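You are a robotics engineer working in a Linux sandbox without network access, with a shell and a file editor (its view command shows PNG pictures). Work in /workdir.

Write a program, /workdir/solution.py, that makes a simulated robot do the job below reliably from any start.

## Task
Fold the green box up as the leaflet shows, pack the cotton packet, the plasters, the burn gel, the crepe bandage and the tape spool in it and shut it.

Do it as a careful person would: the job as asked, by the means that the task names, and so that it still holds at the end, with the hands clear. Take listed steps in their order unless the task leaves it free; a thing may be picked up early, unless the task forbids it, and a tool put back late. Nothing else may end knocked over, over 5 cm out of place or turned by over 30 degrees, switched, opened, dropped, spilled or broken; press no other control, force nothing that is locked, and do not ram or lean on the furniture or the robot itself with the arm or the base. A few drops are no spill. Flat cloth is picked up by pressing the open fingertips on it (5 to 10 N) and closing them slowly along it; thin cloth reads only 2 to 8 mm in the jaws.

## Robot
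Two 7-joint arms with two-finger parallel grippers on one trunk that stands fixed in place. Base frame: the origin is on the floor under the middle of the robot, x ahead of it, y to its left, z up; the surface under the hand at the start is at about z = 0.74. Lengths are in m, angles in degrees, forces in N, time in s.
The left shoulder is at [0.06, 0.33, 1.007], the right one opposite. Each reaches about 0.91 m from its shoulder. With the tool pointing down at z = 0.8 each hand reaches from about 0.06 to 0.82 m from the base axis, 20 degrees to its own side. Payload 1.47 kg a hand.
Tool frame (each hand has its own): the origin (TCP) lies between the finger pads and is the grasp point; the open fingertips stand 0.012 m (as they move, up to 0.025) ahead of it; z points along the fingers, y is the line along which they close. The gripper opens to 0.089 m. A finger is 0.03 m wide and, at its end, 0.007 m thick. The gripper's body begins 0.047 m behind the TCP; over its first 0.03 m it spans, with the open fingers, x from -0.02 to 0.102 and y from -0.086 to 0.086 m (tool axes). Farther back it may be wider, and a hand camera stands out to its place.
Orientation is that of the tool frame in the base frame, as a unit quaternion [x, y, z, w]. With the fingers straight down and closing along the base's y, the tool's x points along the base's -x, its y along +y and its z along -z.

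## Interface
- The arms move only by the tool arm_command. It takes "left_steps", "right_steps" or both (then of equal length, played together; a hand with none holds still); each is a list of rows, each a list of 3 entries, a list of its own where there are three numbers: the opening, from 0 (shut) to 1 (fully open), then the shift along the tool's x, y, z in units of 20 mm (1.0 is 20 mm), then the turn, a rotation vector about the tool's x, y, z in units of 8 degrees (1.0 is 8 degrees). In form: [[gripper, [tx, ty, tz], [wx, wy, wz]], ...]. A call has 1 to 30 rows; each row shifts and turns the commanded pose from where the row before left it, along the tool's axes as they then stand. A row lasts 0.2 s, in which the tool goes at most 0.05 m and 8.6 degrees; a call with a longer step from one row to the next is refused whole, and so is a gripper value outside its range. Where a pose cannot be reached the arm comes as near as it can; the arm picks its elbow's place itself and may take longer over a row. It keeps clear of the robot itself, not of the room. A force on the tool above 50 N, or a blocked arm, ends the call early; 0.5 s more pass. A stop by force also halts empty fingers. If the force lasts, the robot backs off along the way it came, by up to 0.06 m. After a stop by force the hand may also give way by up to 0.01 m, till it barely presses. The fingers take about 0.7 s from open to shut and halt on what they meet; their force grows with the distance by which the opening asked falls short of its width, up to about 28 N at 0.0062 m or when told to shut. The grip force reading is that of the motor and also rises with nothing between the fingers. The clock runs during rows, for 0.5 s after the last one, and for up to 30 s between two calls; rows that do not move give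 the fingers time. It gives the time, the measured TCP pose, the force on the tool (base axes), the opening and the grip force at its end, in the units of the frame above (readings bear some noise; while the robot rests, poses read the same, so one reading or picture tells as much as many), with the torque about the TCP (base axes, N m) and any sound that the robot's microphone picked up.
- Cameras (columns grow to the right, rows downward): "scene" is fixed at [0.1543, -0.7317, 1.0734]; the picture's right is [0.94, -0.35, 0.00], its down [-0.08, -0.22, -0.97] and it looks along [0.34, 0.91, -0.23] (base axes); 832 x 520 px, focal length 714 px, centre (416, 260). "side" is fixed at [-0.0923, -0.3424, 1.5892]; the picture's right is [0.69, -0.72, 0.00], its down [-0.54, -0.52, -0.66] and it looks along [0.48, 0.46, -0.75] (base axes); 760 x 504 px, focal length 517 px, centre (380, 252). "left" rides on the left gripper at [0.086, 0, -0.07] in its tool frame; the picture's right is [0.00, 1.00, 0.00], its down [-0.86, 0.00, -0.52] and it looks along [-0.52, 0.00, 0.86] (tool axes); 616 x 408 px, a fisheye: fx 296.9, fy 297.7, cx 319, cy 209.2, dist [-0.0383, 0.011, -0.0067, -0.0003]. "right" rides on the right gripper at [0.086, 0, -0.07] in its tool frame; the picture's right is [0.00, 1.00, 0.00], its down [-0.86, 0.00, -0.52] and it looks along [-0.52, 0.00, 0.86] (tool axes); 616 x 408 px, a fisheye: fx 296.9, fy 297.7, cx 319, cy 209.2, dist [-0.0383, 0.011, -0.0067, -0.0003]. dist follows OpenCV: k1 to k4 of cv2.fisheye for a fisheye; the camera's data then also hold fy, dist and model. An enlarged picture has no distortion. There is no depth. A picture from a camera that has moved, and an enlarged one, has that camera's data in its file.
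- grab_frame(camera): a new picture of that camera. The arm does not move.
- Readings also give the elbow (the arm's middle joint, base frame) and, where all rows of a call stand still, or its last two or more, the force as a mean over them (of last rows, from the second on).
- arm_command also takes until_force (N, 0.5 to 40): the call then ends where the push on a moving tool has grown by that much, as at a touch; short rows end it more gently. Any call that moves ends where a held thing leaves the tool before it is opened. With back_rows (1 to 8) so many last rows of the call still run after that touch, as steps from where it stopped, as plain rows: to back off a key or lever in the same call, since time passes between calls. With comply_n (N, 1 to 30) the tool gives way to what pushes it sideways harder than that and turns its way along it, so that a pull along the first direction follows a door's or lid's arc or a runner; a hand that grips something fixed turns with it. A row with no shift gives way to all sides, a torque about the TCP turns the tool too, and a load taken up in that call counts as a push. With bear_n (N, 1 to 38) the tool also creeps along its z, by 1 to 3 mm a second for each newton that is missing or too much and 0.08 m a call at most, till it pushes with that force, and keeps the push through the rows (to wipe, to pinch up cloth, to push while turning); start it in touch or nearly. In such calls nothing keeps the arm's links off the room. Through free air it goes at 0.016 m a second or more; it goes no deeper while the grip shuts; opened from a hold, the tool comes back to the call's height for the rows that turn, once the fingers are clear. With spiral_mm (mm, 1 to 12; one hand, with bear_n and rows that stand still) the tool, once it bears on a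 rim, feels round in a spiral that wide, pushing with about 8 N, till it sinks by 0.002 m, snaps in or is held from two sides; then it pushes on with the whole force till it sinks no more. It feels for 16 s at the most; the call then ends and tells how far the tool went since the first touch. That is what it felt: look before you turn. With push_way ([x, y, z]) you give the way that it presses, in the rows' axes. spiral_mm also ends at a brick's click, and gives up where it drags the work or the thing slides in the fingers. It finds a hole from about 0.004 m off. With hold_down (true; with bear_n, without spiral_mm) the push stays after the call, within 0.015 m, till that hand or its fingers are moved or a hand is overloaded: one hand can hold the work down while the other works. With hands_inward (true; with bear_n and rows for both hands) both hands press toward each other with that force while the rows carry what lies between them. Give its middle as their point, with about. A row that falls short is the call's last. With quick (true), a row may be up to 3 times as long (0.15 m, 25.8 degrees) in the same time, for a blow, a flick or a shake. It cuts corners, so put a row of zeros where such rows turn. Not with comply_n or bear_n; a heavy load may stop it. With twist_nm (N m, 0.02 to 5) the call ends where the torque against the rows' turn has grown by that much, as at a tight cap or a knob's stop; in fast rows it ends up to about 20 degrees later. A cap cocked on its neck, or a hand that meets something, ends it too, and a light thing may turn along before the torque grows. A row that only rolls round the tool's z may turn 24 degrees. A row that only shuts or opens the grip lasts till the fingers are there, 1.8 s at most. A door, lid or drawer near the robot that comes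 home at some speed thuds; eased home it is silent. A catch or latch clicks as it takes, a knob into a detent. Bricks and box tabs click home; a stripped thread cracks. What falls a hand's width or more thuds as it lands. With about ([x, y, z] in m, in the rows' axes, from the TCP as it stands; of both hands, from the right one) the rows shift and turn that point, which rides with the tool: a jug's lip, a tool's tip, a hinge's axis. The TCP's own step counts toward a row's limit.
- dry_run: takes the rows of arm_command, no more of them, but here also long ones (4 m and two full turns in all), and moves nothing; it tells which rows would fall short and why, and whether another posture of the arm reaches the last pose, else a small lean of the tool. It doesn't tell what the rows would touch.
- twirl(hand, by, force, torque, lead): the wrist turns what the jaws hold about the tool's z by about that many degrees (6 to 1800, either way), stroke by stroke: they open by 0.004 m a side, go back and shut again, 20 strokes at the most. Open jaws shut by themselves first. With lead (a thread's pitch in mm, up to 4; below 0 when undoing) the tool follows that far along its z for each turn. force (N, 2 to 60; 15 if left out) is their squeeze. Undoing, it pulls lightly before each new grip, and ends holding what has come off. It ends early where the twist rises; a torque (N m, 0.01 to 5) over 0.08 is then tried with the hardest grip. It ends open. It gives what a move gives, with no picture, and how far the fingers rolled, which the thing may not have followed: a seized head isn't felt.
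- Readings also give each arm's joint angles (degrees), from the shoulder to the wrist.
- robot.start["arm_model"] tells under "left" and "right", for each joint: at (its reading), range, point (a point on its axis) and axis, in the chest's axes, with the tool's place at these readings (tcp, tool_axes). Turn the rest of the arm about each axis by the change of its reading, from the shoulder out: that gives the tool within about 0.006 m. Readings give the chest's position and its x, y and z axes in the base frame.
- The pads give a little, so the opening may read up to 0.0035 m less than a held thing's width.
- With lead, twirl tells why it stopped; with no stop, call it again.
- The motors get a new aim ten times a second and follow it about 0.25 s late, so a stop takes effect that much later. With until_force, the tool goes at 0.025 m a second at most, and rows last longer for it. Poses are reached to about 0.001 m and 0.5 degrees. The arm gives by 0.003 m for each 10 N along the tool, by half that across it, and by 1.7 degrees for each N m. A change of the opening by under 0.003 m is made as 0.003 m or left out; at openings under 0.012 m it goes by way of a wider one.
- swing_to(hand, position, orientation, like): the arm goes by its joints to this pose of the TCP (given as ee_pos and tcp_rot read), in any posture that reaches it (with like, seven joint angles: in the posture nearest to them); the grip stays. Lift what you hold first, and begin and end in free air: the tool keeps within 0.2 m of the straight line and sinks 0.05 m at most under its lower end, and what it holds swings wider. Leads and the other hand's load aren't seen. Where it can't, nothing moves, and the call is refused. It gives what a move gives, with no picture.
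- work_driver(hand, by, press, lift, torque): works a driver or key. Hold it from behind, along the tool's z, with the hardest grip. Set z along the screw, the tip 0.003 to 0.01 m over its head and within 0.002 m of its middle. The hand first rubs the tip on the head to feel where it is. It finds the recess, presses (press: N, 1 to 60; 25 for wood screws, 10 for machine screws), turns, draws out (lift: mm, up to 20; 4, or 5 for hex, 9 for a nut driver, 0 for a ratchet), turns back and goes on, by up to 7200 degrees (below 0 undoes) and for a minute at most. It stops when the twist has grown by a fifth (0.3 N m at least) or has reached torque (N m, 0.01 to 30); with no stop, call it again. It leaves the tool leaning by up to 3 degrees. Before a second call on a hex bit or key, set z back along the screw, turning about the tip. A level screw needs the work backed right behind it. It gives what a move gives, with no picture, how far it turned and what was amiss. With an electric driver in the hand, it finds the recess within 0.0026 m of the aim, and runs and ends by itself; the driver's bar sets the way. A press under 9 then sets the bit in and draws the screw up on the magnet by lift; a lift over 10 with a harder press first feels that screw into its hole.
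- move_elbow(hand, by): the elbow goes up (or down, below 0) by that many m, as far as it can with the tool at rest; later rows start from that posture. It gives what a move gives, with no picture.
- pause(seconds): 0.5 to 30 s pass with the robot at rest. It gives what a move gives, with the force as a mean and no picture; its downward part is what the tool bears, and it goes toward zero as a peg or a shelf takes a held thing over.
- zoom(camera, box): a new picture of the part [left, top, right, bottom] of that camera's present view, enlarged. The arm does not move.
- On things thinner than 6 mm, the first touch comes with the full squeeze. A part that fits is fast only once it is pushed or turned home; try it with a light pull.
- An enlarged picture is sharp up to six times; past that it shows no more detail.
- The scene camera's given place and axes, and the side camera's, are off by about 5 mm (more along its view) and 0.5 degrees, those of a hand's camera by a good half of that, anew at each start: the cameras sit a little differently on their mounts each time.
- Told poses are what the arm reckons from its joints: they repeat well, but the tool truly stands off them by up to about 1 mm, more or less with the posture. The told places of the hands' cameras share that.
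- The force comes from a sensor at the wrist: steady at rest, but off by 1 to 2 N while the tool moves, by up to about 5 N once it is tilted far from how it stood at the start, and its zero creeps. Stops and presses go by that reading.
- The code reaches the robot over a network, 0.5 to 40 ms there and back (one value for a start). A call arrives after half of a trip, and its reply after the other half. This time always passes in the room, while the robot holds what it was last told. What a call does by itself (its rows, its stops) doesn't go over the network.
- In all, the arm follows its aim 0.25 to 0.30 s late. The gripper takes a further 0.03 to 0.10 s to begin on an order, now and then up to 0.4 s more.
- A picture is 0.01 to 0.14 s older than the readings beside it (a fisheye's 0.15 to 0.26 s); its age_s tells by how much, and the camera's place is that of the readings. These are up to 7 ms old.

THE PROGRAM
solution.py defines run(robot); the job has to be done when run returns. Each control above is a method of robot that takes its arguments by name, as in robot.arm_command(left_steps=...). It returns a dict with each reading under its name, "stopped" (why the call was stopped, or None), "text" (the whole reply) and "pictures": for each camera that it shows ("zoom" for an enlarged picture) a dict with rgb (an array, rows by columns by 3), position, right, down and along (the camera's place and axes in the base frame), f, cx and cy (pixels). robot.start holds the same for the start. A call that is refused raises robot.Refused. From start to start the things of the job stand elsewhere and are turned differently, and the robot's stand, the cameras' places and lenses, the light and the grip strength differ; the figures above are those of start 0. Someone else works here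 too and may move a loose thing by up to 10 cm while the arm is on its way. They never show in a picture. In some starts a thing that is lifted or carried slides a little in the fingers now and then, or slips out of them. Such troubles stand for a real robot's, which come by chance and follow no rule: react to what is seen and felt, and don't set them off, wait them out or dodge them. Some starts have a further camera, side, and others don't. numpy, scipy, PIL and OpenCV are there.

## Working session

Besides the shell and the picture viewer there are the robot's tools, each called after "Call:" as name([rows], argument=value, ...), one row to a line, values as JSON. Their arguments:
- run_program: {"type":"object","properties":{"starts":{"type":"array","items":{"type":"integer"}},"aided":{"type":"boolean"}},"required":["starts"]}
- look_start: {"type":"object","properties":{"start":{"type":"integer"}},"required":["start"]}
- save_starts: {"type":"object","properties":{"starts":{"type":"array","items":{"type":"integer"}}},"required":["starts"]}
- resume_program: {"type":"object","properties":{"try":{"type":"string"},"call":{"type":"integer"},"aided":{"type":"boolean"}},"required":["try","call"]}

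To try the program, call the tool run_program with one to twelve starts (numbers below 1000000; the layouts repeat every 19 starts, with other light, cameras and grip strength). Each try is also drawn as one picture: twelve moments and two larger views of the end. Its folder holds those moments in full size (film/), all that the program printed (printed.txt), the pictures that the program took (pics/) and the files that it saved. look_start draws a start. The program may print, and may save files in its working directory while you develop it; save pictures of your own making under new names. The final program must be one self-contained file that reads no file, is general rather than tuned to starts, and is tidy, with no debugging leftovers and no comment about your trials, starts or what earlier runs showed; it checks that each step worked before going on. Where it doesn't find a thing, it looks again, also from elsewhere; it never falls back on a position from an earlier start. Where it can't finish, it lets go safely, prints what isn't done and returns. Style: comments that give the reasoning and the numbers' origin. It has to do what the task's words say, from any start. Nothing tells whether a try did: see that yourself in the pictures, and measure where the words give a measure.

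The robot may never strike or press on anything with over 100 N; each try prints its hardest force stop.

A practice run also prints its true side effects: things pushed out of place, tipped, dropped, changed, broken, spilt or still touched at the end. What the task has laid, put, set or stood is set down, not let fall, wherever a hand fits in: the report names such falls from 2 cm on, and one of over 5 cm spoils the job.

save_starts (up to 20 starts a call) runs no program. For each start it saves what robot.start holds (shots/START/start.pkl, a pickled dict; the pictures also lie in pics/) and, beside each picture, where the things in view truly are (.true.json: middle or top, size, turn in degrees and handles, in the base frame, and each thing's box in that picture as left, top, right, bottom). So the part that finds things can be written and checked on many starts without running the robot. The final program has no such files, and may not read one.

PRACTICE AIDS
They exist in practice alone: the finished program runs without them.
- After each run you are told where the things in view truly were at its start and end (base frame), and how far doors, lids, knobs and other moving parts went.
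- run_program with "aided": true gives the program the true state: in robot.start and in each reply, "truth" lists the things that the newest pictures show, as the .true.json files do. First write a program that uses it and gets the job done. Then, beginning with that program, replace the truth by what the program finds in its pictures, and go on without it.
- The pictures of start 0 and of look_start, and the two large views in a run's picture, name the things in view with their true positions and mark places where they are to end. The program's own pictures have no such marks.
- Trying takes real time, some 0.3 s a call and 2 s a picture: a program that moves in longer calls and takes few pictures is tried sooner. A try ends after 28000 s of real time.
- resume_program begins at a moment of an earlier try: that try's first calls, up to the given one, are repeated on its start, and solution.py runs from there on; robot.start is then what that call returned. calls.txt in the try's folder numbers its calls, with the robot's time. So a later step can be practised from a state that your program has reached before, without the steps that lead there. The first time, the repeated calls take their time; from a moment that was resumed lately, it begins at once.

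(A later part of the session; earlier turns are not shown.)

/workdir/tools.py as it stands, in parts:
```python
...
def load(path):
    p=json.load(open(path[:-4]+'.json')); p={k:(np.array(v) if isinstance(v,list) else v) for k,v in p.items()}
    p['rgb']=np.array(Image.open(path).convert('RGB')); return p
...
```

```bash
cd /workdir && cat dev/ops.py dev/e2.py dev/e3.py && cat mk.sh res.py last.sh tools.py
```

```text
def sind(a): return np.sin(np.radians(a))
def cosd(a): return np.cos(np.radians(a))
def refit(b,cam='side'):
    if cam: b.pic(cam)
    piv={'back wall':(77,0),'front wall':(-77,0),'left side':(0,96.3),'right side':(0,-96.3)}
    A=[(0,0)];B=[b.T['green box']['centre'][:2]]
    for n,p in piv.items():
        if 'green box '+n in b.seen: A.append(p);B.append(b.T['green box '+n]['pivot'][:2])
    b.true_frame()
    if len(A)>2:
        A=np.array(A)@[1,1j];B=np.array(B)@[1000,1000j]
        r=np.sum((B-B.mean())*np.conj(A-A.mean())); r/=abs(r); o=B.mean()-r*A.mean()
        b.o=np.array([o.real,o.imag,740.]); b.yaw=np.degrees(np.angle(r))
    log('frame',np.round(b.o,1).tolist(),round(b.yaw,1))
def travel(b,left=None,right=None,z=90):
    goal={h:p for h,p in ((L,left),(R,right)) if p is not None}
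    def up(p): q=p.copy(); q[2]=max(q[2],740+z); return q
    A={h:up(b.cmd[h]) if h in goal else b.cmd[h] for h in (L,R)}; B={h:up(goal[h]) if h in goal else b.cmd[h] for h in (L,R)}
    def aside(p,h,d): q=p.copy(); q[1]+=(d if h==L else -d)*(h in goal); return q
    for d in (0,40,80,120,160,200):
        way=[A]+([{h:aside(X[h],h,d*(0.5 if h==L else 1)) for h in X} for X in (A,B)] if d else [])+[B]
        cl=min(clearance(*[X[h]+(Y[h]-X[h])*t for h in (L,R)]) for X,Y in zip(way,way[1:]) for t in np.linspace(0,1,12))
        if cl>min(20,clearance(A[L],A[R])-2,clearance(B[L],B[R])-2): break
    q=QUIET[0]; QUIET[0]=True
    b.go(**{h:[X[h] for X in way]+[goal[h]] for h in goal}); QUIET[0]=q
def hold(b,h,u,v,f=20,z=3,**k):
    low=15*abs(ori(*b.P(0,0,0,**k)[3:6]).apply([1,0,0])[2])*0.8
    q=QUIET[0]; QUIET[0]=True
    b.one(h,b.P(u,v,z+low-f*0.3,**k),v=40)
    for i in range(3):
        F=b.force(h)-[0,0,f]
        if np.abs(F).max()<2.5: break
        b.one(h,b.rel(h,*np.clip(F*0.55,-6,6)))
    QUIET[0]=q; log('hold',h,b.n,np.round(b.tobox(b.here(h)),1).tolist(),np.round(b.force(h),1).tolist())
def unhold(b,h,dz=25):
    p=b.here(h); p[3:]=b.cmd[h][3:]; q=p.copy(); q[2]+=dz
    b.one(h,[p,q])
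def flap_pose(b,hinge,az,yaw):
    n=np.array([cosd(az),sind(az)]); t=np.array([-n[1],n[0]])
    sg=np.sign(ori(yaw,0,0).apply([0,1,0])[:2]@n)
    def Q(s,z,lean=3,g=89,side=0):
        p=np.array(hinge)+n*s; l=lean*n+side*t
        return b.P(p[0],p[1],z,yaw=yaw,lu=l[0],lv=l[1],at=(0,sg*g/2,0),g=g)
    return Q,n

def lift(b,h,Q,n,ln,top=40,push=10.5):
    for attempt in range(4):
        r=ln-6
        b.one(h,[Q(ln+8,12),Q(ln+8,-1.5),Q(r,-1.5),Q(r,3)],v=40,tag='edge')
        ok=True; a=0
        for a1 in np.r_[np.degrees(3/ln),np.linspace(0,top,5)[1:]]:
            F=b.force(h); f=F[:2]@n*cosd(a)+F[2]*sind(a)
            if f<2 and a>5: ok=False; break
            r=max(ln-24,r-np.clip((push-f)*0.6,-2,5)); a=a1
            sag=np.clip(b.cmd[h][2]-b.here(h)[2],0,5)
            b.one(h,Q(r*cosd(a),r*sind(a)+sag),v=40,tag=f'lift {a:.0f} r{r:.1f}')
        log('lift',attempt,ok,round(a),round(r),np.round(b.force(h),1).tolist()); b.angles()
        if ok and b.force(h)[:2]@n>2: return r
        b.one(h,[Q((ln+8)*cosd(a),(ln+8)*sind(a)),Q(ln+8,ln*sind(a)*.6),Q(ln+8,8)],v=100); b.angles()
    raise Exception('slip')
def ear(b,h,su,sv,yaw,end=168,dwell=3):
    def E(a,z=10):
        e=np.array([su*cosd(a),-sv*sind(a)]); n=np.array([su*sind(a),sv*cosd(a)])
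        p=np.array([73.3*su,97.5*sv])+46*e+16.5*n; l=8*n
        return b.P(p[0],p[1],z,yaw=yaw,lu=l[0],lv=l[1])
    return E
def arc(Q,r,a,lean,g,o=None):
    o=np.interp(a+lean,[90,180],[1.5,1.5]) if o is None else o
    return Q(r*cosd(a)+o*sind(a),1.5+r*sind(a)-o*cosd(a),lean,g=g)
def lower(b,h,Q,ln,r,top):
    b.one(h,[Q(q*cosd(a),q*sind(a)) for a,q in ((top*.75,r+6),(top*.5,ln-2),(top*.3,ln+3))]+[Q(ln+7,8)],v=40); b.angles()
def over(b,h,Q,ln,end,r=42,lean=30):
    path=[Q(ln+5,5,25)]
    for a in list(np.arange(10,end,15))+[end]:
        path.append(Q(r*cosd(a),1.5+r*sind(a),np.interp(a,[0,30],[25,lean]),g=np.interp(a,[50,110],[89,30])))
    b.one(h,path,v=60,tag='over'); b.angles()
HY={L:270,R:90}; FY={L:180,R:0}
def place(b):
    P=b.P; b.true_frame()
    travel(b,P(30,0,15,yaw=180,g=89))
    hold(b,L,30,0,f=8,yaw=180,g=89)
    z=b.tobox(b.cmd[L])[2]
    b.o=np.array([420,200,740.]); b.yaw=-12
    b.go(P(30,0,z,yaw=180,g=89),v=40,w=15,tag='drag')
    b.go(b.rel(L,dz=30)); refit(b)
def sides(b):
    P=b.P
    for h,o,s in ((L,R,1),(R,L,-1)):
        Q,n=flap_pose(b,(0,96.3*s),90*s,FY[h])
        k=dict(yaw=HY[o],lv=-20*s)
        travel(b,**{h:Q(60,15),o:P(0,-35*s,20,**k)})
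        hold(b,o,0,-35*s,f=27,**k)
        QUIET[0]=True
        r=lift(b,h,Q,n,54,top=42)
        lower(b,h,Q,54,r,42)
        QUIET[0]=False
        over(b,h,Q,54,163)
        b.wait(10)
        b.one(h,[Q(-20,45,30,g=30),Q(20,62,20,g=30)],v=80); b.angles('rel')
        unhold(b,o); refit(b,None)
def ears(b,su):
    P=b.P
    for h,o,s in ((R,L,-1),(L,R,1)):
        E=ear(b,h,su,s,FY[h])
        k=dict(yaw=HY[o],lv=-20*s)
        travel(b,**{h:E(-55),o:P(-30*su,-30*s,20,**k)})
        hold(b,o,-30*su,-30*s,**k)
        b.one(h,[E(a) for a in np.linspace(-45,168,15)],v=80); b.angles()
        b.wait(1)
        b.one(h,[E(a) for a in np.linspace(150,80,4)],v=100); b.angles('rel')
        unhold(b,o); refit(b,None)
def square(b):
    S=lambda s,v: b.P(0,s*(v+15),30,yaw=180+90*s,g=89,lv=4*s)
    travel(b,S(1,115),S(-1,115))
    b.go(S(1,96),S(-1,96),v=30,tag='square'); b.angles()
    b.go(S(1,110),S(-1,110)); b.angles('sq'); refit(b,None)
def chain(a,be,d):
    return np.array([-77-52.5*cosd(a)-d*cosd(a+be),1.5+52.5*sind(a)+d*sind(a+be)])
def front_up(b):
    P=b.P
    Q,n=flap_pose(b,(-77,-10),180,90)
    k=dict(yaw=180,lu=22,lv=15)
    travel(b,P(55,25,20,**k),Q(118,15))
    hold(b,L,55,25,f=27,**k)
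    QUIET[0]=True
    r=lift(b,R,Q,n,111,top=32,push=10)
    lower(b,R,Q,111,r,32)
    r=lift(b,R,Q,n,111,top=26,push=8)
    QUIET[0]=False
    def A(a,be,l,g=89):
        u,z=chain(a,be,56); return Q(-77-u-4,z-2,l,g=g)
    for w in ((16,42,3),(22,55,3),(32,68,6),(45,80,10),(60,95,15,70)):
        b.one(R,A(*w),v=40,w=15); b.angles()
    b.snap('hook',at=(-60,0,50),rad=130)
    b.wait(4)
    b.one(R,[A(45,70,10),A(30,50,5),Q(100,85,3)],v=80); b.angles('rel')
def run(robot):
    b=Bot(robot); P=b.P
    QUIET[0]=True
    place(b); sides(b); QUIET[0]=True; ears(b,-1); QUIET[0]=False; square(b); front_up(b)
def roll(b):
    P=b.P
    def I(u,z,lean,g): return P(u,0,z,yaw=90,lu=-lean,lv=np.interp(u,[-110,-45],[-10,0]),g=g,at=(0,-g/2,0))
    def A(a,be,l,g,o):
        u,z=chain(a,be,46)+o*np.array([-sind(a+be),-cosd(a+be)]); return I(u,z,l,g)
    b.one(R,[b.rel(R,dz=25),I(-144,110,0,20),I(-144,70,0,20)])
    b.one(R,[A(*w) for w in ((45,58,5,30,12),(62,66,10,45,9),(76,76,15,55,6),(87,86,20,55,5))],v=50,w=20); b.angles()
    M=lambda u,z,l,g: P(u,0,z,yaw=90,lu=-l,g=g)
    b.one(R,[M(*w) for w in ((-58,43,18,50),(-58.5,37.5,10,42),(-60.5,34.5,0,36),(-65,31.5,-6,32),(-69,28.5,-9,27))],v=25,w=15); b.angles()
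    for w in ((-70,29,-5,14),(-70,30,0,5),(-72,30,5,2),(-73,30,9,2),(-73,29,0,2)):
        b.one(R,M(*w),v=25,w=15); b.angles()
    b.one(R,b.rel(R,g=30)); b.angles()
    b.one(R,[M(-73,70,0,30),M(-73,70,0,0),M(-73,62,0,0)]); b.angles()
    hold(b,R,-72,0,z=56,f=15,yaw=90); b.angles()
    unhold(b,R); b.angles('seated')
def pull(b):
    P=b.P
    unhold(b,L,80); refit(b,None)
    b.one(R,[P(-73.5,0,75,yaw=90,g=40),P(-73.5,0,35,yaw=90,g=40)]); b.one(R,b.rel(R,g=4))
    b.o=np.array([325,215,740.]); b.yaw=0
    b.one(R,P(-73.5,0,35,yaw=90,g=4),v=60,w=15); b.one(R,b.rel(R,g=40)); b.one(R,b.rel(R,dz=60)); refit(b); b.angles('moved')
def wings(b):
    P=b.P
    for h,o,s in ((L,R,1),(R,L,-1)):
        Q,n=flap_pose(b,(215,91.7*s),90*s,FY[h])
        k=dict(yaw=HY[o],lv=-20*s)
        travel(b,**{h:Q(54,15),o:P(210,-35*s,20,**k)})
        hold(b,o,210,-35*s,f=27,**k)
        QUIET[0]=True
        r=lift(b,h,Q,n,46,top=48,push=9.5)
        lower(b,h,Q,46,r,48)
        QUIET[0]=False
        over(b,h,Q,46,155,r=36)
        b.wait(10)
        b.one(h,[Q(-20,40,30,g=30),Q(20,58,20,g=30)],v=80); b.angles('rel')
        unhold(b,o); refit(b,None)
def run(robot):
    b=Bot(robot); refit(b); roll(b); pull(b); QUIET[0]=True; ears(b,1); wings(b); b.snap('wings',at=(120,0,30),rad=250)
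#!/bin/bash
cd /workdir/dev; cat lib.py "$@" > ../solution.py; python3 -m py_compile ../solution.py
import sys,json,glob,os,subprocess
t,call=sys.argv[1],int(sys.argv[2])
d=glob.glob(f'/workdir/runs/{t}*')[0]
clock=float(open(d+'/calls.txt').read().splitlines()[call-1].split()[1])
subprocess.run(['/workdir/mk.sh']+sys.argv[3:])
if os.path.exists(d+'/cmds.txt'):
    ls=[l for l in map(json.loads,open(d+'/cmds.txt')) if l[0]<=clock+0.11]
    open('/workdir/solution.py','a').write(f'\nRESUME={ls[-1:]}\n'); print(d,clock,ls[-1][0])
#!/bin/bash
d=$(ls -d /workdir/runs/* | tail -1); echo $d; cat $d/log.txt; tail -5 $d/printed.txt; ls $d/s*.jpg >/dev/null 2>&1 && python3 /workdir/mont.py /tmp/a.png ${1:-1} ${2:-1200} $d/s*.jpg
import numpy as np, cv2, json
from PIL import Image
def load(path):
    p=json.load(open(path[:-4]+'.json')); p={k:(np.array(v) if isinstance(v,list) else v) for k,v in p.items()}
    p['rgb']=np.array(Image.open(path).convert('RGB')); return p
def project(pic,P):
    d=np.asarray(P,float)-pic['position']
    x,y,z=d@pic['right'],d@pic['down'],d@pic['along']
    if pic.get('model')=='fisheye':
        r=np.hypot(x,y)+1e-12; th=np.arctan2(r,z); k=pic['dist']
        s=th*(1+k[0]*th**2+k[1]*th**4+k[2]*th**6+k[3]*th**8)/r
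    else: s=1/z
    return np.stack([pic['cx']+pic['f']*x*s,pic['cy']+pic.get('fy',pic['f'])*y*s],-1)
def ortho(pic,o,a,b,ar,br,res):
    A,B=np.meshgrid(np.arange(ar[0],ar[1],res),np.arange(br[1],br[0],-res))
    P=np.asarray(o)+A[...,None]*np.asarray(a)+B[...,None]*np.asarray(b)
    q=project(pic,P).astype(np.float32)-0.5
    return cv2.remap(pic['rgb'],q[...,0],q[...,1],cv2.INTER_CUBIC)
def grid(im,ar,br,res,step=0.01):
    im=im.copy(); ov=im.copy()
    for a in np.arange(np.ceil(ar[0]/step),ar[1]/step):
        x=int(round((a*step-ar[0])/res)); cv2.line(ov,(x,0),(x,im.shape[0]),(255,255,0) if a%5==0 else (255,255,255),1)
    for b in np.arange(np.ceil(br[0]/step),br[1]/step):
        y=int(round((br[1]-b*step)/res)); cv2.line(ov,(0,y),(im.shape[1],y),(255,255,0) if b%5==0 else (255,255,255),1)
    im=cv2.addWeighted(im,0.8,ov,0.2,0)
    for a in np.arange(np.ceil(ar[0]/step),ar[1]/step):
        if a%5==0: cv2.putText(im,'%d'%round(a*step*1000),(int((a*step-ar[0])/res),12),0,0.45,(255,255,0))
    for b in np.arange(np.ceil(br[0]/step),br[1]/step):
        if b%5==0: cv2.putText(im,'%d'%round(b*step*1000),(0,int((br[1]-b*step)/res)),0,0.45,(255,255,0))
    return im
```

View /workdir/start0/pics/000_side.png

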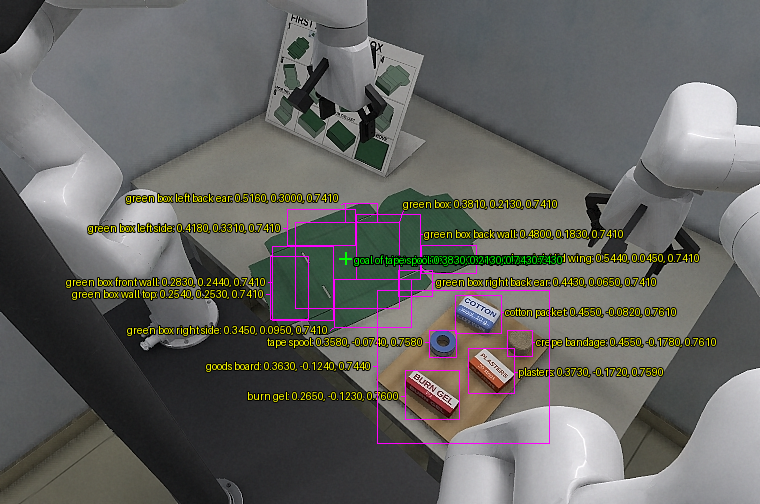

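View /workdir/start0/pics/000_scene.png

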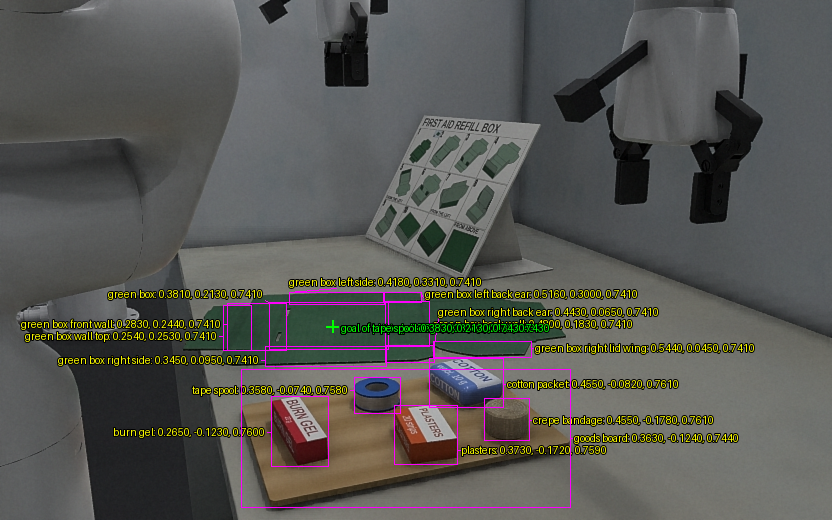

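```bash
cd /workdir && ls pics runs && cat runs/034*/log.txt && cat runs/032*/log.txt && cat runs/035*/log.txt | head -50; cat dev/e4.py
```

```text
pics:

runs:
002_start0
003_start0
004_start0
005_start0
006_start0
007_start0
008_start0
009_start0
010_start0
011_start0
012_start0
013_start0
014_start0
015_start0
016_start0
017_start0
018_start0
019_start0
020_start0
021_start0
022_start0
023_start0
024_start0
025_start0
026_start0
027_start0
028_start0
029_start0
030_start0
031_start0
032_start0
033_start0
034_start0
035_start0
frame [420.2,204.2,740] -13.2
#2  t=156.5 L[55.8,25.5,7.5] F[1.8,0.4,24.8] g0.0/21.6 R[-68.9,0.3,29.4] F[1.5,0.2,1.5] g19.2/21.7  
   ==  box [0,0,2] 0.2 1 FW=90 IW=74 LBE=-33 LS=91 RBE=-29 RS=91 WT=87
#3  t=157.9 R[-70.8,0.2,30.3] F[-1.5,-0.1,0] g15.3/28.0  
   ==  box [0,0,2] 0.2 1 FW=89 IW=87 WT=80
#4  t=158.9 R[-72.1,0.4,29.4] F[-0.6,1.9,-0.3] g12.9/22.8  
   ==  box [0,0,2] 0.2 0 IW=101 WT=72
#5  t=159.9 R[-72.2,0.1,29.7] F[1.9,-0.7,2.3] g12.0/21.7  
   ==  box [0,0,1] 0.2 0 IW=105 WT=70
#6  t=161.0 R[-72.6,0.2,29.9] F[1.5,-0.5,3.6] g11.7/20.5 err[0.4,0.2,1.9,0.4]  
   ==  box [0,0,1] 0.2 0 
#7  t=162.2 R[-72.9,0.2,29.6] F[0.5,-3.3,6.6] g12.9/23.8 err[0.1,0.2,3.6,1.3]  
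   ==  box [0,0,1] 0.2 0 FW=90 IW=106 WT=69
#8  t=163.9 R[-73,-0.5,25.8] F[-0.2,0.3,0.1] g40.5/0.1  
   ==  box [0,0,1] 0.2 0 FW=90 IW=102 WT=77
#9  t=164.8 R[-73.2,-0.2,95.5] F[0.2,0.3,-0.1] g40.5/0.0  
   == done box [0,0,1] 0.2 0 FW=90 IW=102 LBE=-33 LS=91 RBE=-29? RFE=90 RS=91 WT=78
frame [420.2,204,740] -13.0
#2  t=144.7 L[55.8,25.4,7.4] F[1.9,0.5,24.6] g0.0/21.9 R[-154.7,-0.4,70.9] F[-1.3,0.9,1.1] g20.4/0.1  
#3  t=148.1 R[-60.3,0.2,52.6] F[-1.4,0.7,0.7] g54.9/0.1  
   ==  box [0,0,1] 0.0 0 FW=88 IW=6 LBE=-33 LFE=90 LS=92 RFE=90 RS=92 WT=78
#4  t=149.3 R[-58,0.3,46.1] F[-1.2,-3.6,8.4] g50.7/2.5 err[-0.2,0.3,4.6,0.8]  
   ==  box [0,0,1] 0.0 0 IW=16 WT=79
#5  t=150.4 R[-58.8,0.2,38.6] F[-1,-0.5,3.1] g41.7/1.3 err[-0.4,0.2,1.8,0.3]  
   ==  box [0,0,1] 0.0 0 IW=15 LS=91 WT=98
#6  t=151.8 R[-61.2,0.5,35.6] F[-1.8,-1.4,4.4] g36.3/1.5 err[-0.6,0.5,2.3,0.3]  
   ==  box [0,0,1] 0.0 0 IW=27
#7  t=152.9 R[-65.2,0.8,33] F[-1.4,0.7,5.9] g32.7/5.2 err[0.1,0.8,3.5,0.3]  
   ==  box [0,0,1] 0.0 0 IW=39
#8  t=154.4 R[-68.6,0.6,29.1] F[0,0.6,5.2] g27.9/1.7 err[0.7,0.6,3.1,0.1]  
   ==  box [0,0,1] 0.0 0 IW=54
#9  t=155.5 R[-69.9,0.7,27.6] F[0.6,-1.1,6.8] g21.6/8.1 err[1.4,0.7,3.8,0.4]  
   ==  box [0,0,1] 0.0 0 IW=62
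#10  t=156.4 R[-69.3,0.8,27.3] F[1.9,-1.2,7.9] g18.9/21.8 err[3.2,0.8,5,0.3]  
   ==  box [0,0,1] 0.0 0 IW=67 WT=94
#11  t=157.2 R[-69.2,0.9,27.3] F[2.5,-2.6,9.2] g18.3/21.6 err[3.2,0.9,5.3,0.5]  
   ==  box [0,0,1] 0.0 0 
   == roll box [0,0,1] 0.0 0 FW=89 IW=67 LBE=-33 LFE=90 LS=91 RFE=90 RS=91 WT=94
#16  t=158.2 R[-69.2,0.9,27.3] F[2.1,-7.1,16] g18.3/20.5 err[3.1,0.9,9.3,0.6]  
   ==  box [0,0,1] 0.0 0 
#17  t=159.5 R[-71.6,0.3,18.4] F[1.9,-0.1,1.4] g39.9/1.2  
   ==  box [0,0,1] 0.0 0 IW=57 WT=96
#18  t=160.5 R[-73.4,-0.4,87.9] F[-0.7,0.4,-0.4] g39.6/0.1  
   == done box [0,0,1] 0.0 0 FW=51 IW=36 LBE=-33 LFE=89 LS=91 RFE=89 RS=91 WT=56
frame [420.2,204,740] -13.0
#2  t=144.7 L[55.8,25.4,7.4] F[1.9,0.5,24.6] g0.0/21.9 R[-154.7,-0.4,70.9] F[-1.3,0.9,1.1] g20.4/0.1  
#3  t=147.7 R[-64,0.5,60.1] F[-5.4,-5.4,9.6] g58.5/6.5 err[-3.4,0.5,5,0.4]  
   ==  box [0,0,1] 0.0 0 FW=74 LBE=-33 LFE=89 LS=92 RFE=89 RS=92 WT=73
#4  t=151.3 R[-80.8,3.3,41.4] F[-12.4,-4.7,21] g34.8/18.8 err[-11.8,3.3,12.9,1.6]  
   ==  box [1,0,1] 0.0 0 FW=44 IW=-1 LFE=88 RFE=88 WT=116
#5  t=152.3 L[57.4,26.1,7.6] F[6.5,0.3,20.4] g0.0/22.2 R[-87.4,2.8,36.5] F[-17.4,-0.6,11.6] g27.3/23.9 err[-17.4,2.8,7.5,2.1]  
   ==  box [2,0,1] 0.0 0 FW=27 WT=124
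#6  t=153.3 R[-88.4,2.3,35.6] F[-19.3,-1.8,10.4] g26.1/23.8 err[-18.4,2.3,5.6,2.1]  
   ==  box [4,1,1] 0.0 0 FW=21 IW=-2 WT=125
#7  t=154.2 R[-90.3,2.2,35] F[-19,-1.9,8.2] g26.1/23.6 err[-18.3,2.2,5,2.6]  
   ==  box [4,1,1] 0.0 0 FW=17
#8  t=155.2 R[-91.4,2.2,34.6] F[-18.2,-1.6,6.7] g26.1/23.7 err[-18.4,2.2,4.6,2.5]  
   ==  box [5,1,1] 1.0 0 FW=14 WT=124
#9  t=157.1 R[-88.9,1.9,33.5] F[-16.2,-1.2,7.8] g23.7/22.9 err[-15.9,1.9,4.5,1.8]  
   ==  box [5,0,1] 1.0 0 FW=16 IW=-2 WT=128
#10  t=158.0 R[-78,1.6,31.6] F[-6.3,0.9,5.1] g31.5/3.7 err[-5,1.6,2.6,0.7]  
   ==  box [5,0,1] 1.0 0 FW=19 IW=6 LFE=105 LS=91 RFE=104 RS=91 WT=132
#11  t=160.2 R[-78.3,0.3,64.3] F[-5.2,-3.5,5.2] g9.3/27.9 err[-5.3,0.3,2.3,0.9]  
   ==  box [5,1,1] 1.0 0 FW=34 IW=1 LFE=89 RFE=90 RS=90 WT=101
hold right 15 [-84.9,0.1,36.4] [-4.7,0.9,3.6]
   ==  box [4,1,1] 1.0 0 FW=4 IW=4 WT=132
#16  t=164.3 R[-87.8,0.3,61] F[-2.9,-0.8,1.3] g6.3/26.7 err[-2.9,0.2,-0.4,0.4]  
   == seated box [4,1,1] 1.0 0 FW=22 IW=3 LBE=-33 LFE=89 LS=90 RFE=90 RS=90 WT=104
#17  t=165.6 L[59.5,26.6,87.5] F[0.4,0.5,0] g0.0/23.2  
frame [461.4,194,740] -12.9
CLEARANCE  5
#18  t=166.9 R[-73.6,0.2,34.4] F[-0.6,0.3,-0.1] g39.6/0.6  
#19  t=173.2 R[-74.4,0.1,34.5] F[-0.4,0.4,-0.3] g2.7/4.6  
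#20  t=176.2 R[-74.2,-0.2,34.1] F[-0.2,0.2,-0.3] g3.3/4.7  
#21  t=177.4 R[-74.1,-0.2,34.9] F[-0.4,0.5,-0.3] g39.9/0.0  
#22  t=178.3 R[-74.1,-0.9,94.8] F[-0.3,0,-0.2] g39.9/0.2  
frame [378.3,215,740] 0.0
   == moved box [0,0,2] 0.0 0 FW=17 IW=1 LBE=-33 LFE=88 LS=90? RBE=-29 RFE=89 RS=90? WT=71
hold left 27 [-28.9,30.5,7.2] [-1.6,-1.1,20.9]
CLEARANCE  14
   ==  box [1,0,1] 0.0 0 RBE=164 RS=84
   == rel box [1,0,1] 0.0 0 FW=17 LBE=-33? LFE=88 LS=90 RBE=90 RFE=89 RS=84 WT=71
frame [378.6,215.4,740] -0.3
hold right 35 [-31.4,-28.5,7.5] [0.4,0.1,18.3]
   ==  box [0,1,1] 0.3 0 LBE=163 LS=87 RBE=89?
   == rel box [0,1,1] 0.3 0 FW=17 LBE=89 LFE=88? LS=86 RBE=89 RFE=89 RS=84 WT=71
frame [378.6,216.2,740] -0.2
#40  t=208.9 L[150.1,74.6,101.6] F[0,0.2,0.1] g38.1/0.0 err[-64.9,-26.6,84.3,4.4] R[36.1,-33.1,88] F[0,0.2,-0.7] g0.0/22.3 err[-173.9,1.9,68,1.2]  {'right hand out of reach,approached as far as the arm can': 'row 5 (row 5: joint 7 at its end (1 is at the shoulder); short by 0.036 m and 1.0 degrees)'}
def run(robot):
    b=Bot(robot); refit(b); P=b.P
    for u,z,l,g in ((-70,29,-5,12),(-70,30,0,5),(-72,30,5,2),(-73,29,8,2),(-73,28,0,2),(-73,26,-6,2)):
        b.one(R,P(u,0,z,yaw=90,lu=-l,g=g),v=25,w=15); b.angles()
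    b.one(R,b.rel(R,g=40)); b.angles()
    b.one(R,b.rel(R,dz=70)); b.snap('done',at=(-60,0,40),rad=130)
```

```bash
cd /workdir && ls runs/002_start0 runs/002_start0/pics runs/003_start0 runs/003_start0/pics runs/034_start0 runs/034_start0/pics; cat runs/034_start0/calls.txt | tail -20
```

```text
runs/002_start0:
calls.txt
film
film.png
pics
printed.txt
solution.py

runs/002_start0/pics:
000_left.json
000_left.png
000_right.json
000_right.png
000_scene.json
000_scene.png
000_side.json
000_side.png
002_left.json
002_left.png
003_zoom.json
003_zoom.png
004_zoom.json
004_zoom.png
005_zoom.json
005_zoom.png
006_zoom.json
006_zoom.png
007_zoom.json
007_zoom.png
010_left.json
010_left.png
011_zoom.json
011_zoom.png
012_zoom.json
012_zoom.png
013_zoom.json
013_zoom.png
014_zoom.json
014_zoom.png
015_zoom.json
015_zoom.png
016_zoom.json
016_zoom.png
017_zoom.json
017_zoom.png
019_left.json
019_left.png
020_zoom.json
020_zoom.png
022_zoom.json
022_zoom.png

runs/003_start0:
calls.txt
film
film.png
pics
printed.txt
solution.py

runs/003_start0/pics:
000_left.json
000_left.png
000_right.json
000_right.png
000_scene.json
000_scene.png
000_side.json
000_side.png
002_left.json
002_left.png
003_zoom.json
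003_zoom.png
004_zoom.json
004_zoom.png
005_zoom.json
005_zoom.png
006_zoom.json
006_zoom.png
007_zoom.json
007_zoom.png
008_zoom.json
008_zoom.png
011_left.json
011_left.png
012_zoom.json
012_zoom.png
013_zoom.json
013_zoom.png
014_zoom.json
014_zoom.png
015_zoom.json
015_zoom.png
017_left.json
017_left.png
018_zoom.json
018_zoom.png
019_zoom.json
019_zoom.png
020_zoom.json
020_zoom.png
021_zoom.json
021_zoom.png
023_left.json
023_left.png
024_zoom.json
024_zoom.png
025_zoom.json
025_zoom.png
026_zoom.json
026_zoom.png
027_zoom.json
027_zoom.png

runs/034_start0:
calls.txt
cmds.txt
film
film.png
log.txt
pics
printed.txt
s01_done.jpg
solution.py

runs/034_start0/pics:
115_side.json
115_side.png
125_scene.json
125_scene.png
126_zoom.json
126_zoom.png
127_side.json
127_side.png
128_zoom.json
128_zoom.png
84 148.1 s arm_command
85 149.3 s arm_command
86 150.4 s arm_command
87 151.8 s arm_command
88 152.9 s arm_command
89 154.4 s arm_command
90 155.5 s arm_command
91 155.5 s grab_frame
92 156.5 s arm_command
93 157.9 s arm_command
94 158.9 s arm_command
95 159.9 s arm_command
96 161.0 s arm_command
97 162.2 s arm_command
98 163.9 s arm_command
99 164.8 s arm_command
100 164.9 s grab_frame
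101 164.9 s zoom
102 165.0 s grab_frame
103 165.0 s zoom
```

```bash
cd /workdir && cat mont.py; python3 mont.py /tmp/a.png 4 1800 runs/003_start0/pics/0{03,04,05,06,07,08,12,13,14,15,18,19,20,21,24,25}_zoom.png; python3 -c "
from PIL import Image; print(Image.open('/tmp/a.png').size)"
```

```text
import sys
from PIL import Image, ImageDraw
def mont(files,out,cols=3,w=None,rot=False):
    ims=[Image.open(f).convert('RGB') for f in files]
    if rot: ims=[i.rotate(180) for i in ims]
    if w: ims=[i.resize((w,int(i.size[1]*w/i.size[0])),Image.LANCZOS) for i in ims]
    W=max(i.size[0] for i in ims);H=max(i.size[1] for i in ims)
    M=Image.new('RGB',(W*cols,H*((len(ims)+cols-1)//cols)))
    for k,(im,f) in enumerate(zip(ims,files)):
        ImageDraw.Draw(im).text((3,3),f.split('/')[-1],fill=(255,255,0))
        M.paste(im,((k%cols)*W,(k//cols)*H))
    M.save(out); print(M.size)
if __name__=='__main__':
    a=sys.argv[1:]
    rot='-r' in a
    if rot: a.remove('-r')
    mont(a[3:],a[0],int(a[1]),int(a[2]) or None,rot)
(7200, 7200)
(7200, 7200)
```

```bash
cd /workdir && python3 mont.py /tmp/a.png 4 400 runs/003_start0/pics/0{03,04,05,06,07,08,12,13,14,15,18,19,20,21,24,25}_zoom.png
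```

```text
(1600, 1600)
```

View /tmp/a.png

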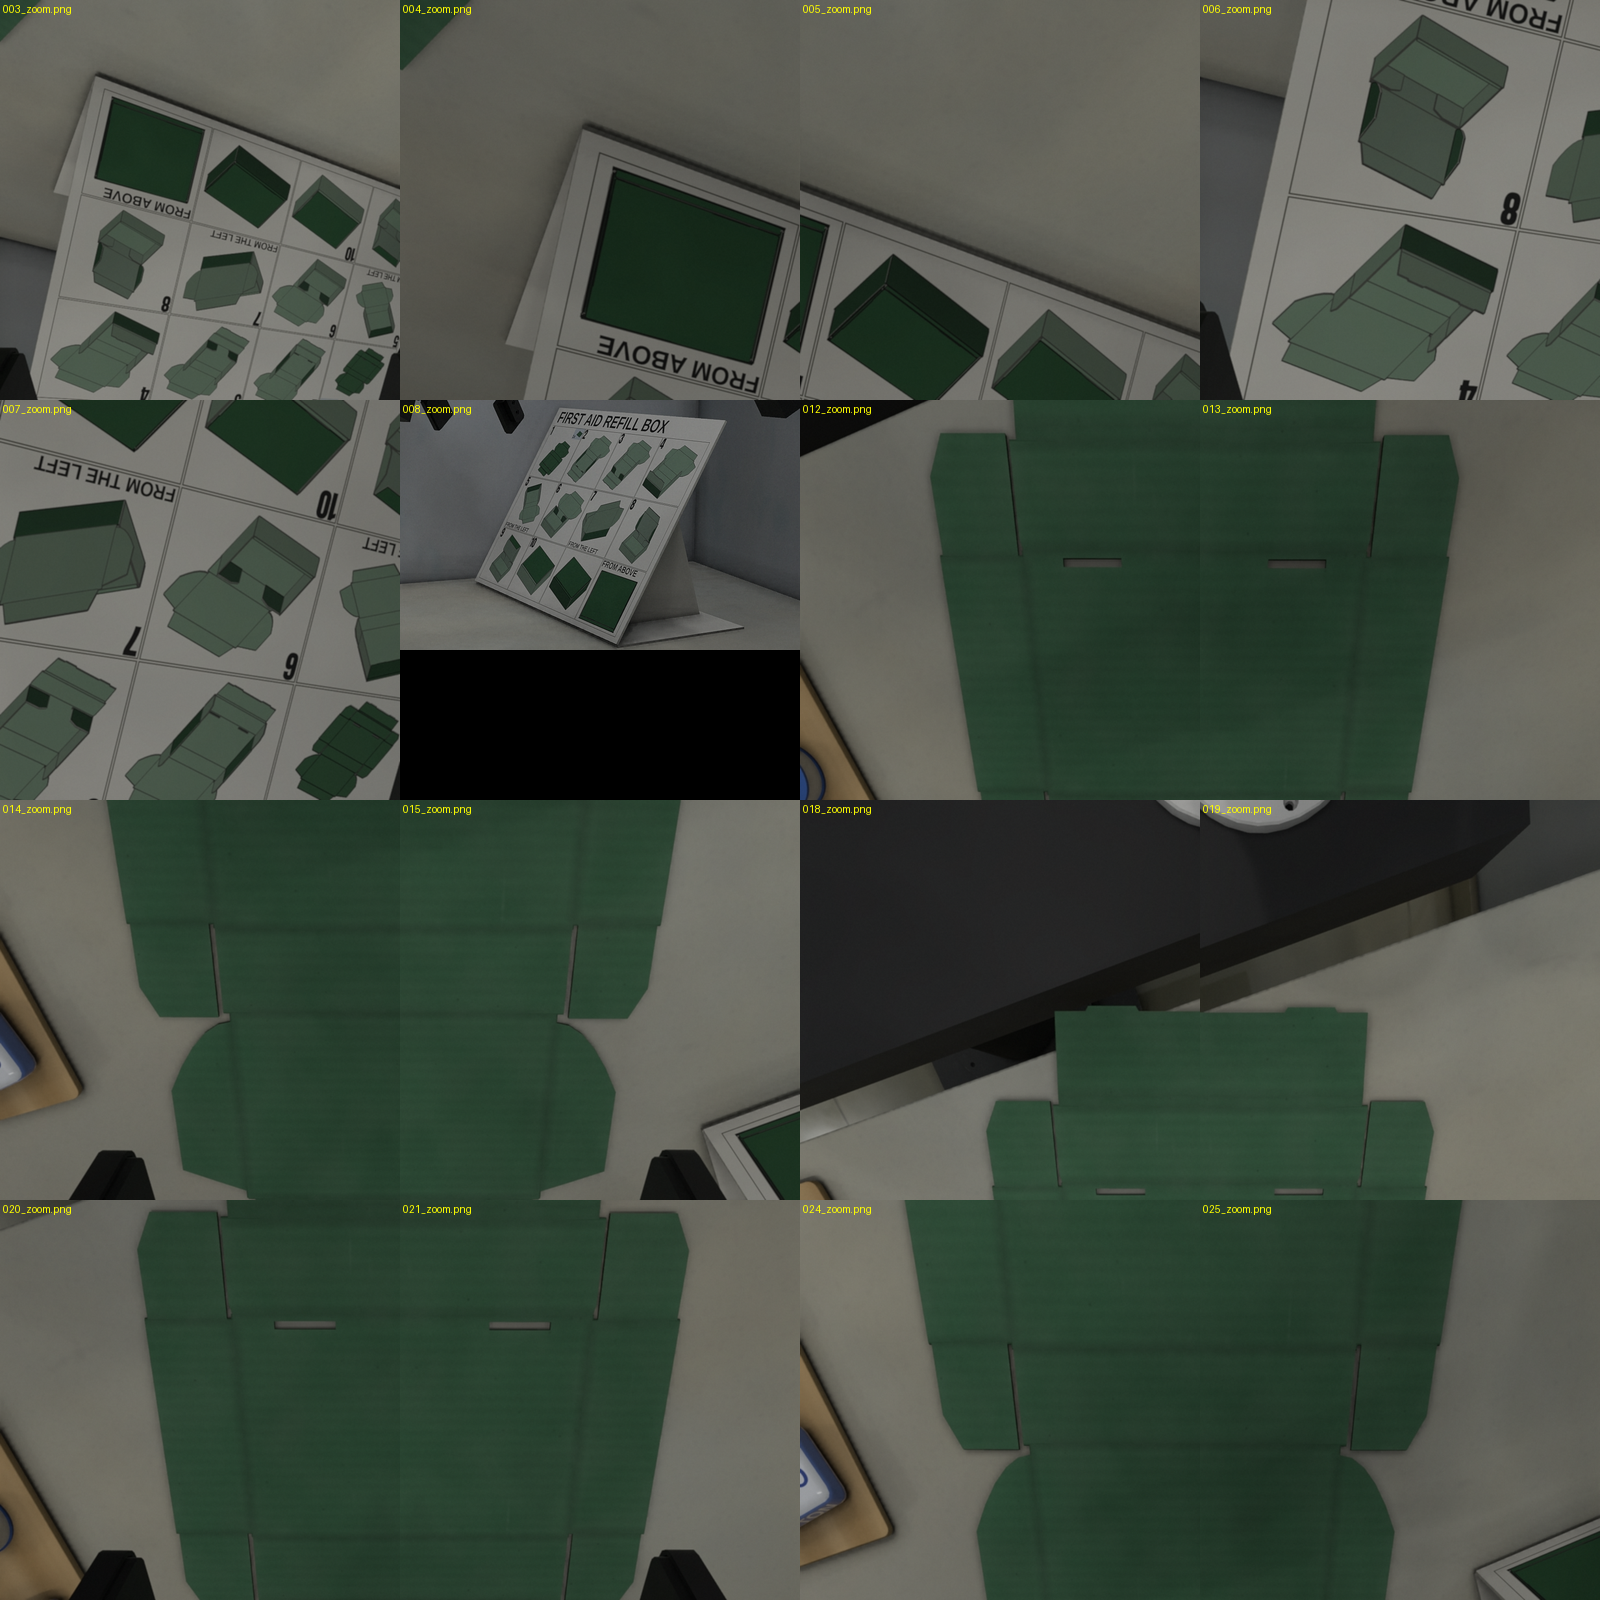

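```bash
cd /workdir && python3 -c "
import pickle,numpy as np
s=pickle.load(open('shots/0/start.pkl','rb'))
print([k for k in s])
for h in ('left','right'):
    m=s['arm_model'][h]; print(h,m)
"; cat runs/029*/log.txt | cut -c1-220
```

```text
['stopped', 'text', 'clock', 'left_ee_pos', 'left_tcp_rot', 'left_force', 'left_wrist_torque', 'left_grip_width', 'left_grasp_force', 'left_joint angles', 'left_elbow', 'right_ee_pos', 'right_tcp_rot', 'right_force', 'right_wrist_torque', 'right_grip_width', 'right_grasp_force', 'right_joint angles', 'right_elbow', 'chest position', 'chest axes', 'pictures', 'arm_model']
left {'at': [52.99, -24.48, -27.36, 118.74, -11.07, 83.42, -150.91], 'range': [[-175.0, 175.0], [-116.0, 118.0], [-175.0, 175.0], [-3.0, 181.0], [-175.0, 175.0], [-95.0, 178.0], [-175.0, 175.0]], 'point': [[0.06, 0.33, 0.0], [0.06, 0.33, 0.0], [-0.0131, 0.427, 0.2667], [0.0317, 0.4076, 0.286], [0.344, 0.2511, 0.3222], [0.344, 0.2511, 0.3222], [0.4104, 0.2142, 0.2252]], 'axis': [[0.0, 0.0, -1.0], [0.7986, 0.6019, 0.0], [0.2494, -0.3309, -0.9101], [0.4575, 0.8686, -0.1905], [-0.8683, 0.4825, 0.1149], [0.4858, 0.8741, 0.0003], [0.0, -0.0004, 1.0]], 'slides': [False, False, False, False, False, False, False], 'tcp': [0.4104, 0.2143, 0.0754], 'tool_axes': [[-1.0, -0.0005, 0.0], [-0.0005, 1.0, 0.0004], [0.0, 0.0004, -1.0]]}
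right {'at': [-60.59, 35.27, 86.56, 104.09, -36.32, 76.58, -145.1], 'range': [[-175.0, 175.0], [-116.0, 118.0], [-175.0, 175.0], [-3.0, 181.0], [-175.0, 175.0], [-95.0, 178.0], [-175.0, 175.0]], 'point': [[0.06, -0.33, 0.0], [0.06, -0.33, 0.0], [0.1431, -0.4774, 0.2392], [0.19, -0.4539, 0.2374], [0.5014, -0.2926, 0.2185], [0.5014, -0.2926, 0.2185], [0.5637, -0.2492, 0.1215]], 'axis': [[0.0, 0.0, 1.0], [0.8711, 0.4911, 0.0], [0.2835, -0.503, 0.8165], [-0.348, 0.7394, 0.5764], [0.7977, 0.5565, -0.2324], [-0.5721, 0.8202, 0.0003], [-0.0004, 0.0001, -1.0]], 'slides': [False, False, False, False, False, False, False], 'tcp': [0.5636, -0.2491, -0.0283], 'tool_axes': [[-1.0, 0.0, 0.0004], [0.0, 1.0, 0.0001], [-0.0004, 0.0001, -1.0]]}
hold left 2 [30.7,0.5,2.9] [-2,1.2,5.8]
frame [415.2,201.6,740] -14.1
hold right 10 [-1.3,-33.6,7.7] [0.8,2.3,23.3]
lift 0 True 42 46 [-0.4,11,3.9]
   ==  box [0,-1,1] 0.1 0 LS=39
   ==  box [0,-1,1] 0.1 0 LS=15
#18 over t=29.2 L[2.1,52.5,25.9] F[-3.8,14.3,10.2] g32.7/5.0 err[2.1,9.3,4.6,0.7]  
   ==  box [0,-1,1] 0.1 0 LBE=-27 LFE=-28 LS=147
#19 wait L[1.9,46.7,25] F[-0.2,5.3,6.9] R[-1.1,-36,7.2] F[0.1,-3.2,25.7]
#20  t=41.5 L[0.5,103,67.9] F[-0.1,0.4,-0.3] g30.3/0.1  
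   == rel box [0,-1,1] 0.1 0 LBE=-33 LFE=-33 LS=92
#21  t=42.5 R[-1.6,-36.8,31.9] F[0.5,-0.3,-0.4] g0.0/21.0  
frame [414.6,199.8,740] -14.0
hold left 25 [1,34.9,7.1] [-1.9,-0.2,26]
CLEARANCE lift 42 r43.4 14
lift 0 True 42 43 [-0.2,-13.7,5.5]
   ==  box [1,2,1] 0.0 0 RS=38
   ==  box [1,2,1] 0.0 0 RS=14
#33 over t=61.4 R[-0.2,-49.5,22.5] F[-0.3,-15.5,7.6] g33.3/6.2 err[-0.2,-6.4,1.2,0.5]  
   ==  box [1,5,1] 0.0 0 RBE=-29 RFE=-29 RS=148
#34 wait L[1.5,38.5,7.1] F[-1.3,4.7,24.9] R[-0.5,-45.3,23.7] F[0.3,-6.3,5.6]
#35  t=73.9 R[-1,-102.7,67.6] F[0.2,0,-0.6] g30.3/0.0  
   == rel box [1,5,1] 0.0 0 LBE=-33 LFE=-33 LS=92 RBE=-29 RFE=-29 RS=91
#36  t=74.8 L[1.7,38.7,32.2] F[-0.2,-0.1,0.2] g0.0/20.7  
frame [417,204,740] -13.7
hold left 40 [30.7,30.2,7.1] [-0.7,-1.3,18.1]
CLEARANCE  9
   ==  box [1,0,1] -0.3 0 RFE=164 RS=84
CLEARANCE  10
   == rel box [1,0,1] -0.3 0 LBE=-33 LFE=-33 LS=92 RBE=-29? RFE=90 RS=84
frame [417.2,204.4,740] -13.9
hold right 48 [30.7,-29.4,7.7] [0.4,-0.9,18.4]
   ==  box [1,1,1] -0.1 0 LFE=164 LS=86
   == rel box [1,1,1] -0.1 0 LBE=-33? LFE=90 LS=85 RBE=-29 RFE=90 RS=84
frame [417.2,205,740] -13.7
#54 square t=106.3 L[0.5,112,29.8] F[0.6,2.5,-0.1] g88.8/0.1 R[0.2,-112.2,29.5] F[-0.7,-1.4,0.2] g88.8/0.0  
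   ==  box [1,0,2] -0.3 0 LS=92 RS=92
#55  t=107.1 L[1.1,125.8,29.8] F[-0.3,0.2,0] g88.5/0.0 R[-0.9,-125.4,29.8] F[-0.3,-0.3,0.1] g88.8/0.1  
   == sq box [1,0,2] -0.3 0 LBE=-33 LFE=89 LS=92 RBE=-29 RFE=89 RS=92
frame [417.6,205,740] -13.5
hold left 59 [56.4,25.3,7.7] [-1.8,0.5,24.8]
lift 0 True 32 96 [-8.1,-1.8,2.4]
   ==  box [3,0,1] 0.5 0 FW=13 IW=14 WT=19
   ==  box [3,0,1] 0.5 0 FW=0 IW=-0 WT=4
lift 0 True 26 98 [-6.7,-0.7,0.9]
   ==  box [3,0,1] 0.5 0 FW=11 IW=12 WT=17
#73  t=130.2 R[-113.3,-11.1,63.7] F[-5,-2.2,0.8] g88.8/0.2 err[-4.6,-1.1,-0.1,0.5]  
   ==  box [3,0,1] 0.5 0 FW=20 IW=14 WT=22
#74  t=131.4 R[-92.5,-11,76.6] F[-3.2,0.7,0.9] g88.8/0.3 err[-2.7,-1,0.5,0.3]  
   ==  box [3,0,1] 0.5 0 FW=24 WT=40
#75  t=132.8 R[-66,-10.7,87.3] F[-3.2,0.7,0.8] g88.8/0.1 err[-2.4,-0.7,0.2,0.1]  
   ==  box [3,0,1] 0.5 0 FW=33 IW=13 WT=55
#76  t=134.1 R[-35.4,-10.6,90.5] F[-2.7,0.2,0.2] g88.8/0.1  
   ==  box [3,0,1] 0.5 0 FW=45 IW=12 WT=70
CLEARANCE  12
#77  t=135.2 R[-15.8,-10.5,78.9] F[-1.5,0.3,1.2] g70.8/1.1  
   ==  box [3,0,1] 0.5 0 FW=60 IW=11 WT=87
   == hook box [3,0,1] 0.5 0 FW=60 IW=11 LBE=-33 LFE=89 LS=92 RBE=-29? RFE=89 RS=92 WT=87
#80 wait L[58.3,25.6,7.5] F[2.1,0.3,24.3] R[-16,-10.6,78.8] F[-1.4,0.2,1.1]
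#81  t=143.2 R[-132,-10.6,86.4] F[0,0.2,0] g88.5/0.0  
   == rel box [3,0,1] 0.5 0 FW=31 IW=2 LBE=-33 LFE=89 LS=92 RBE=-29? RFE=89 RS=92 WT=49
```

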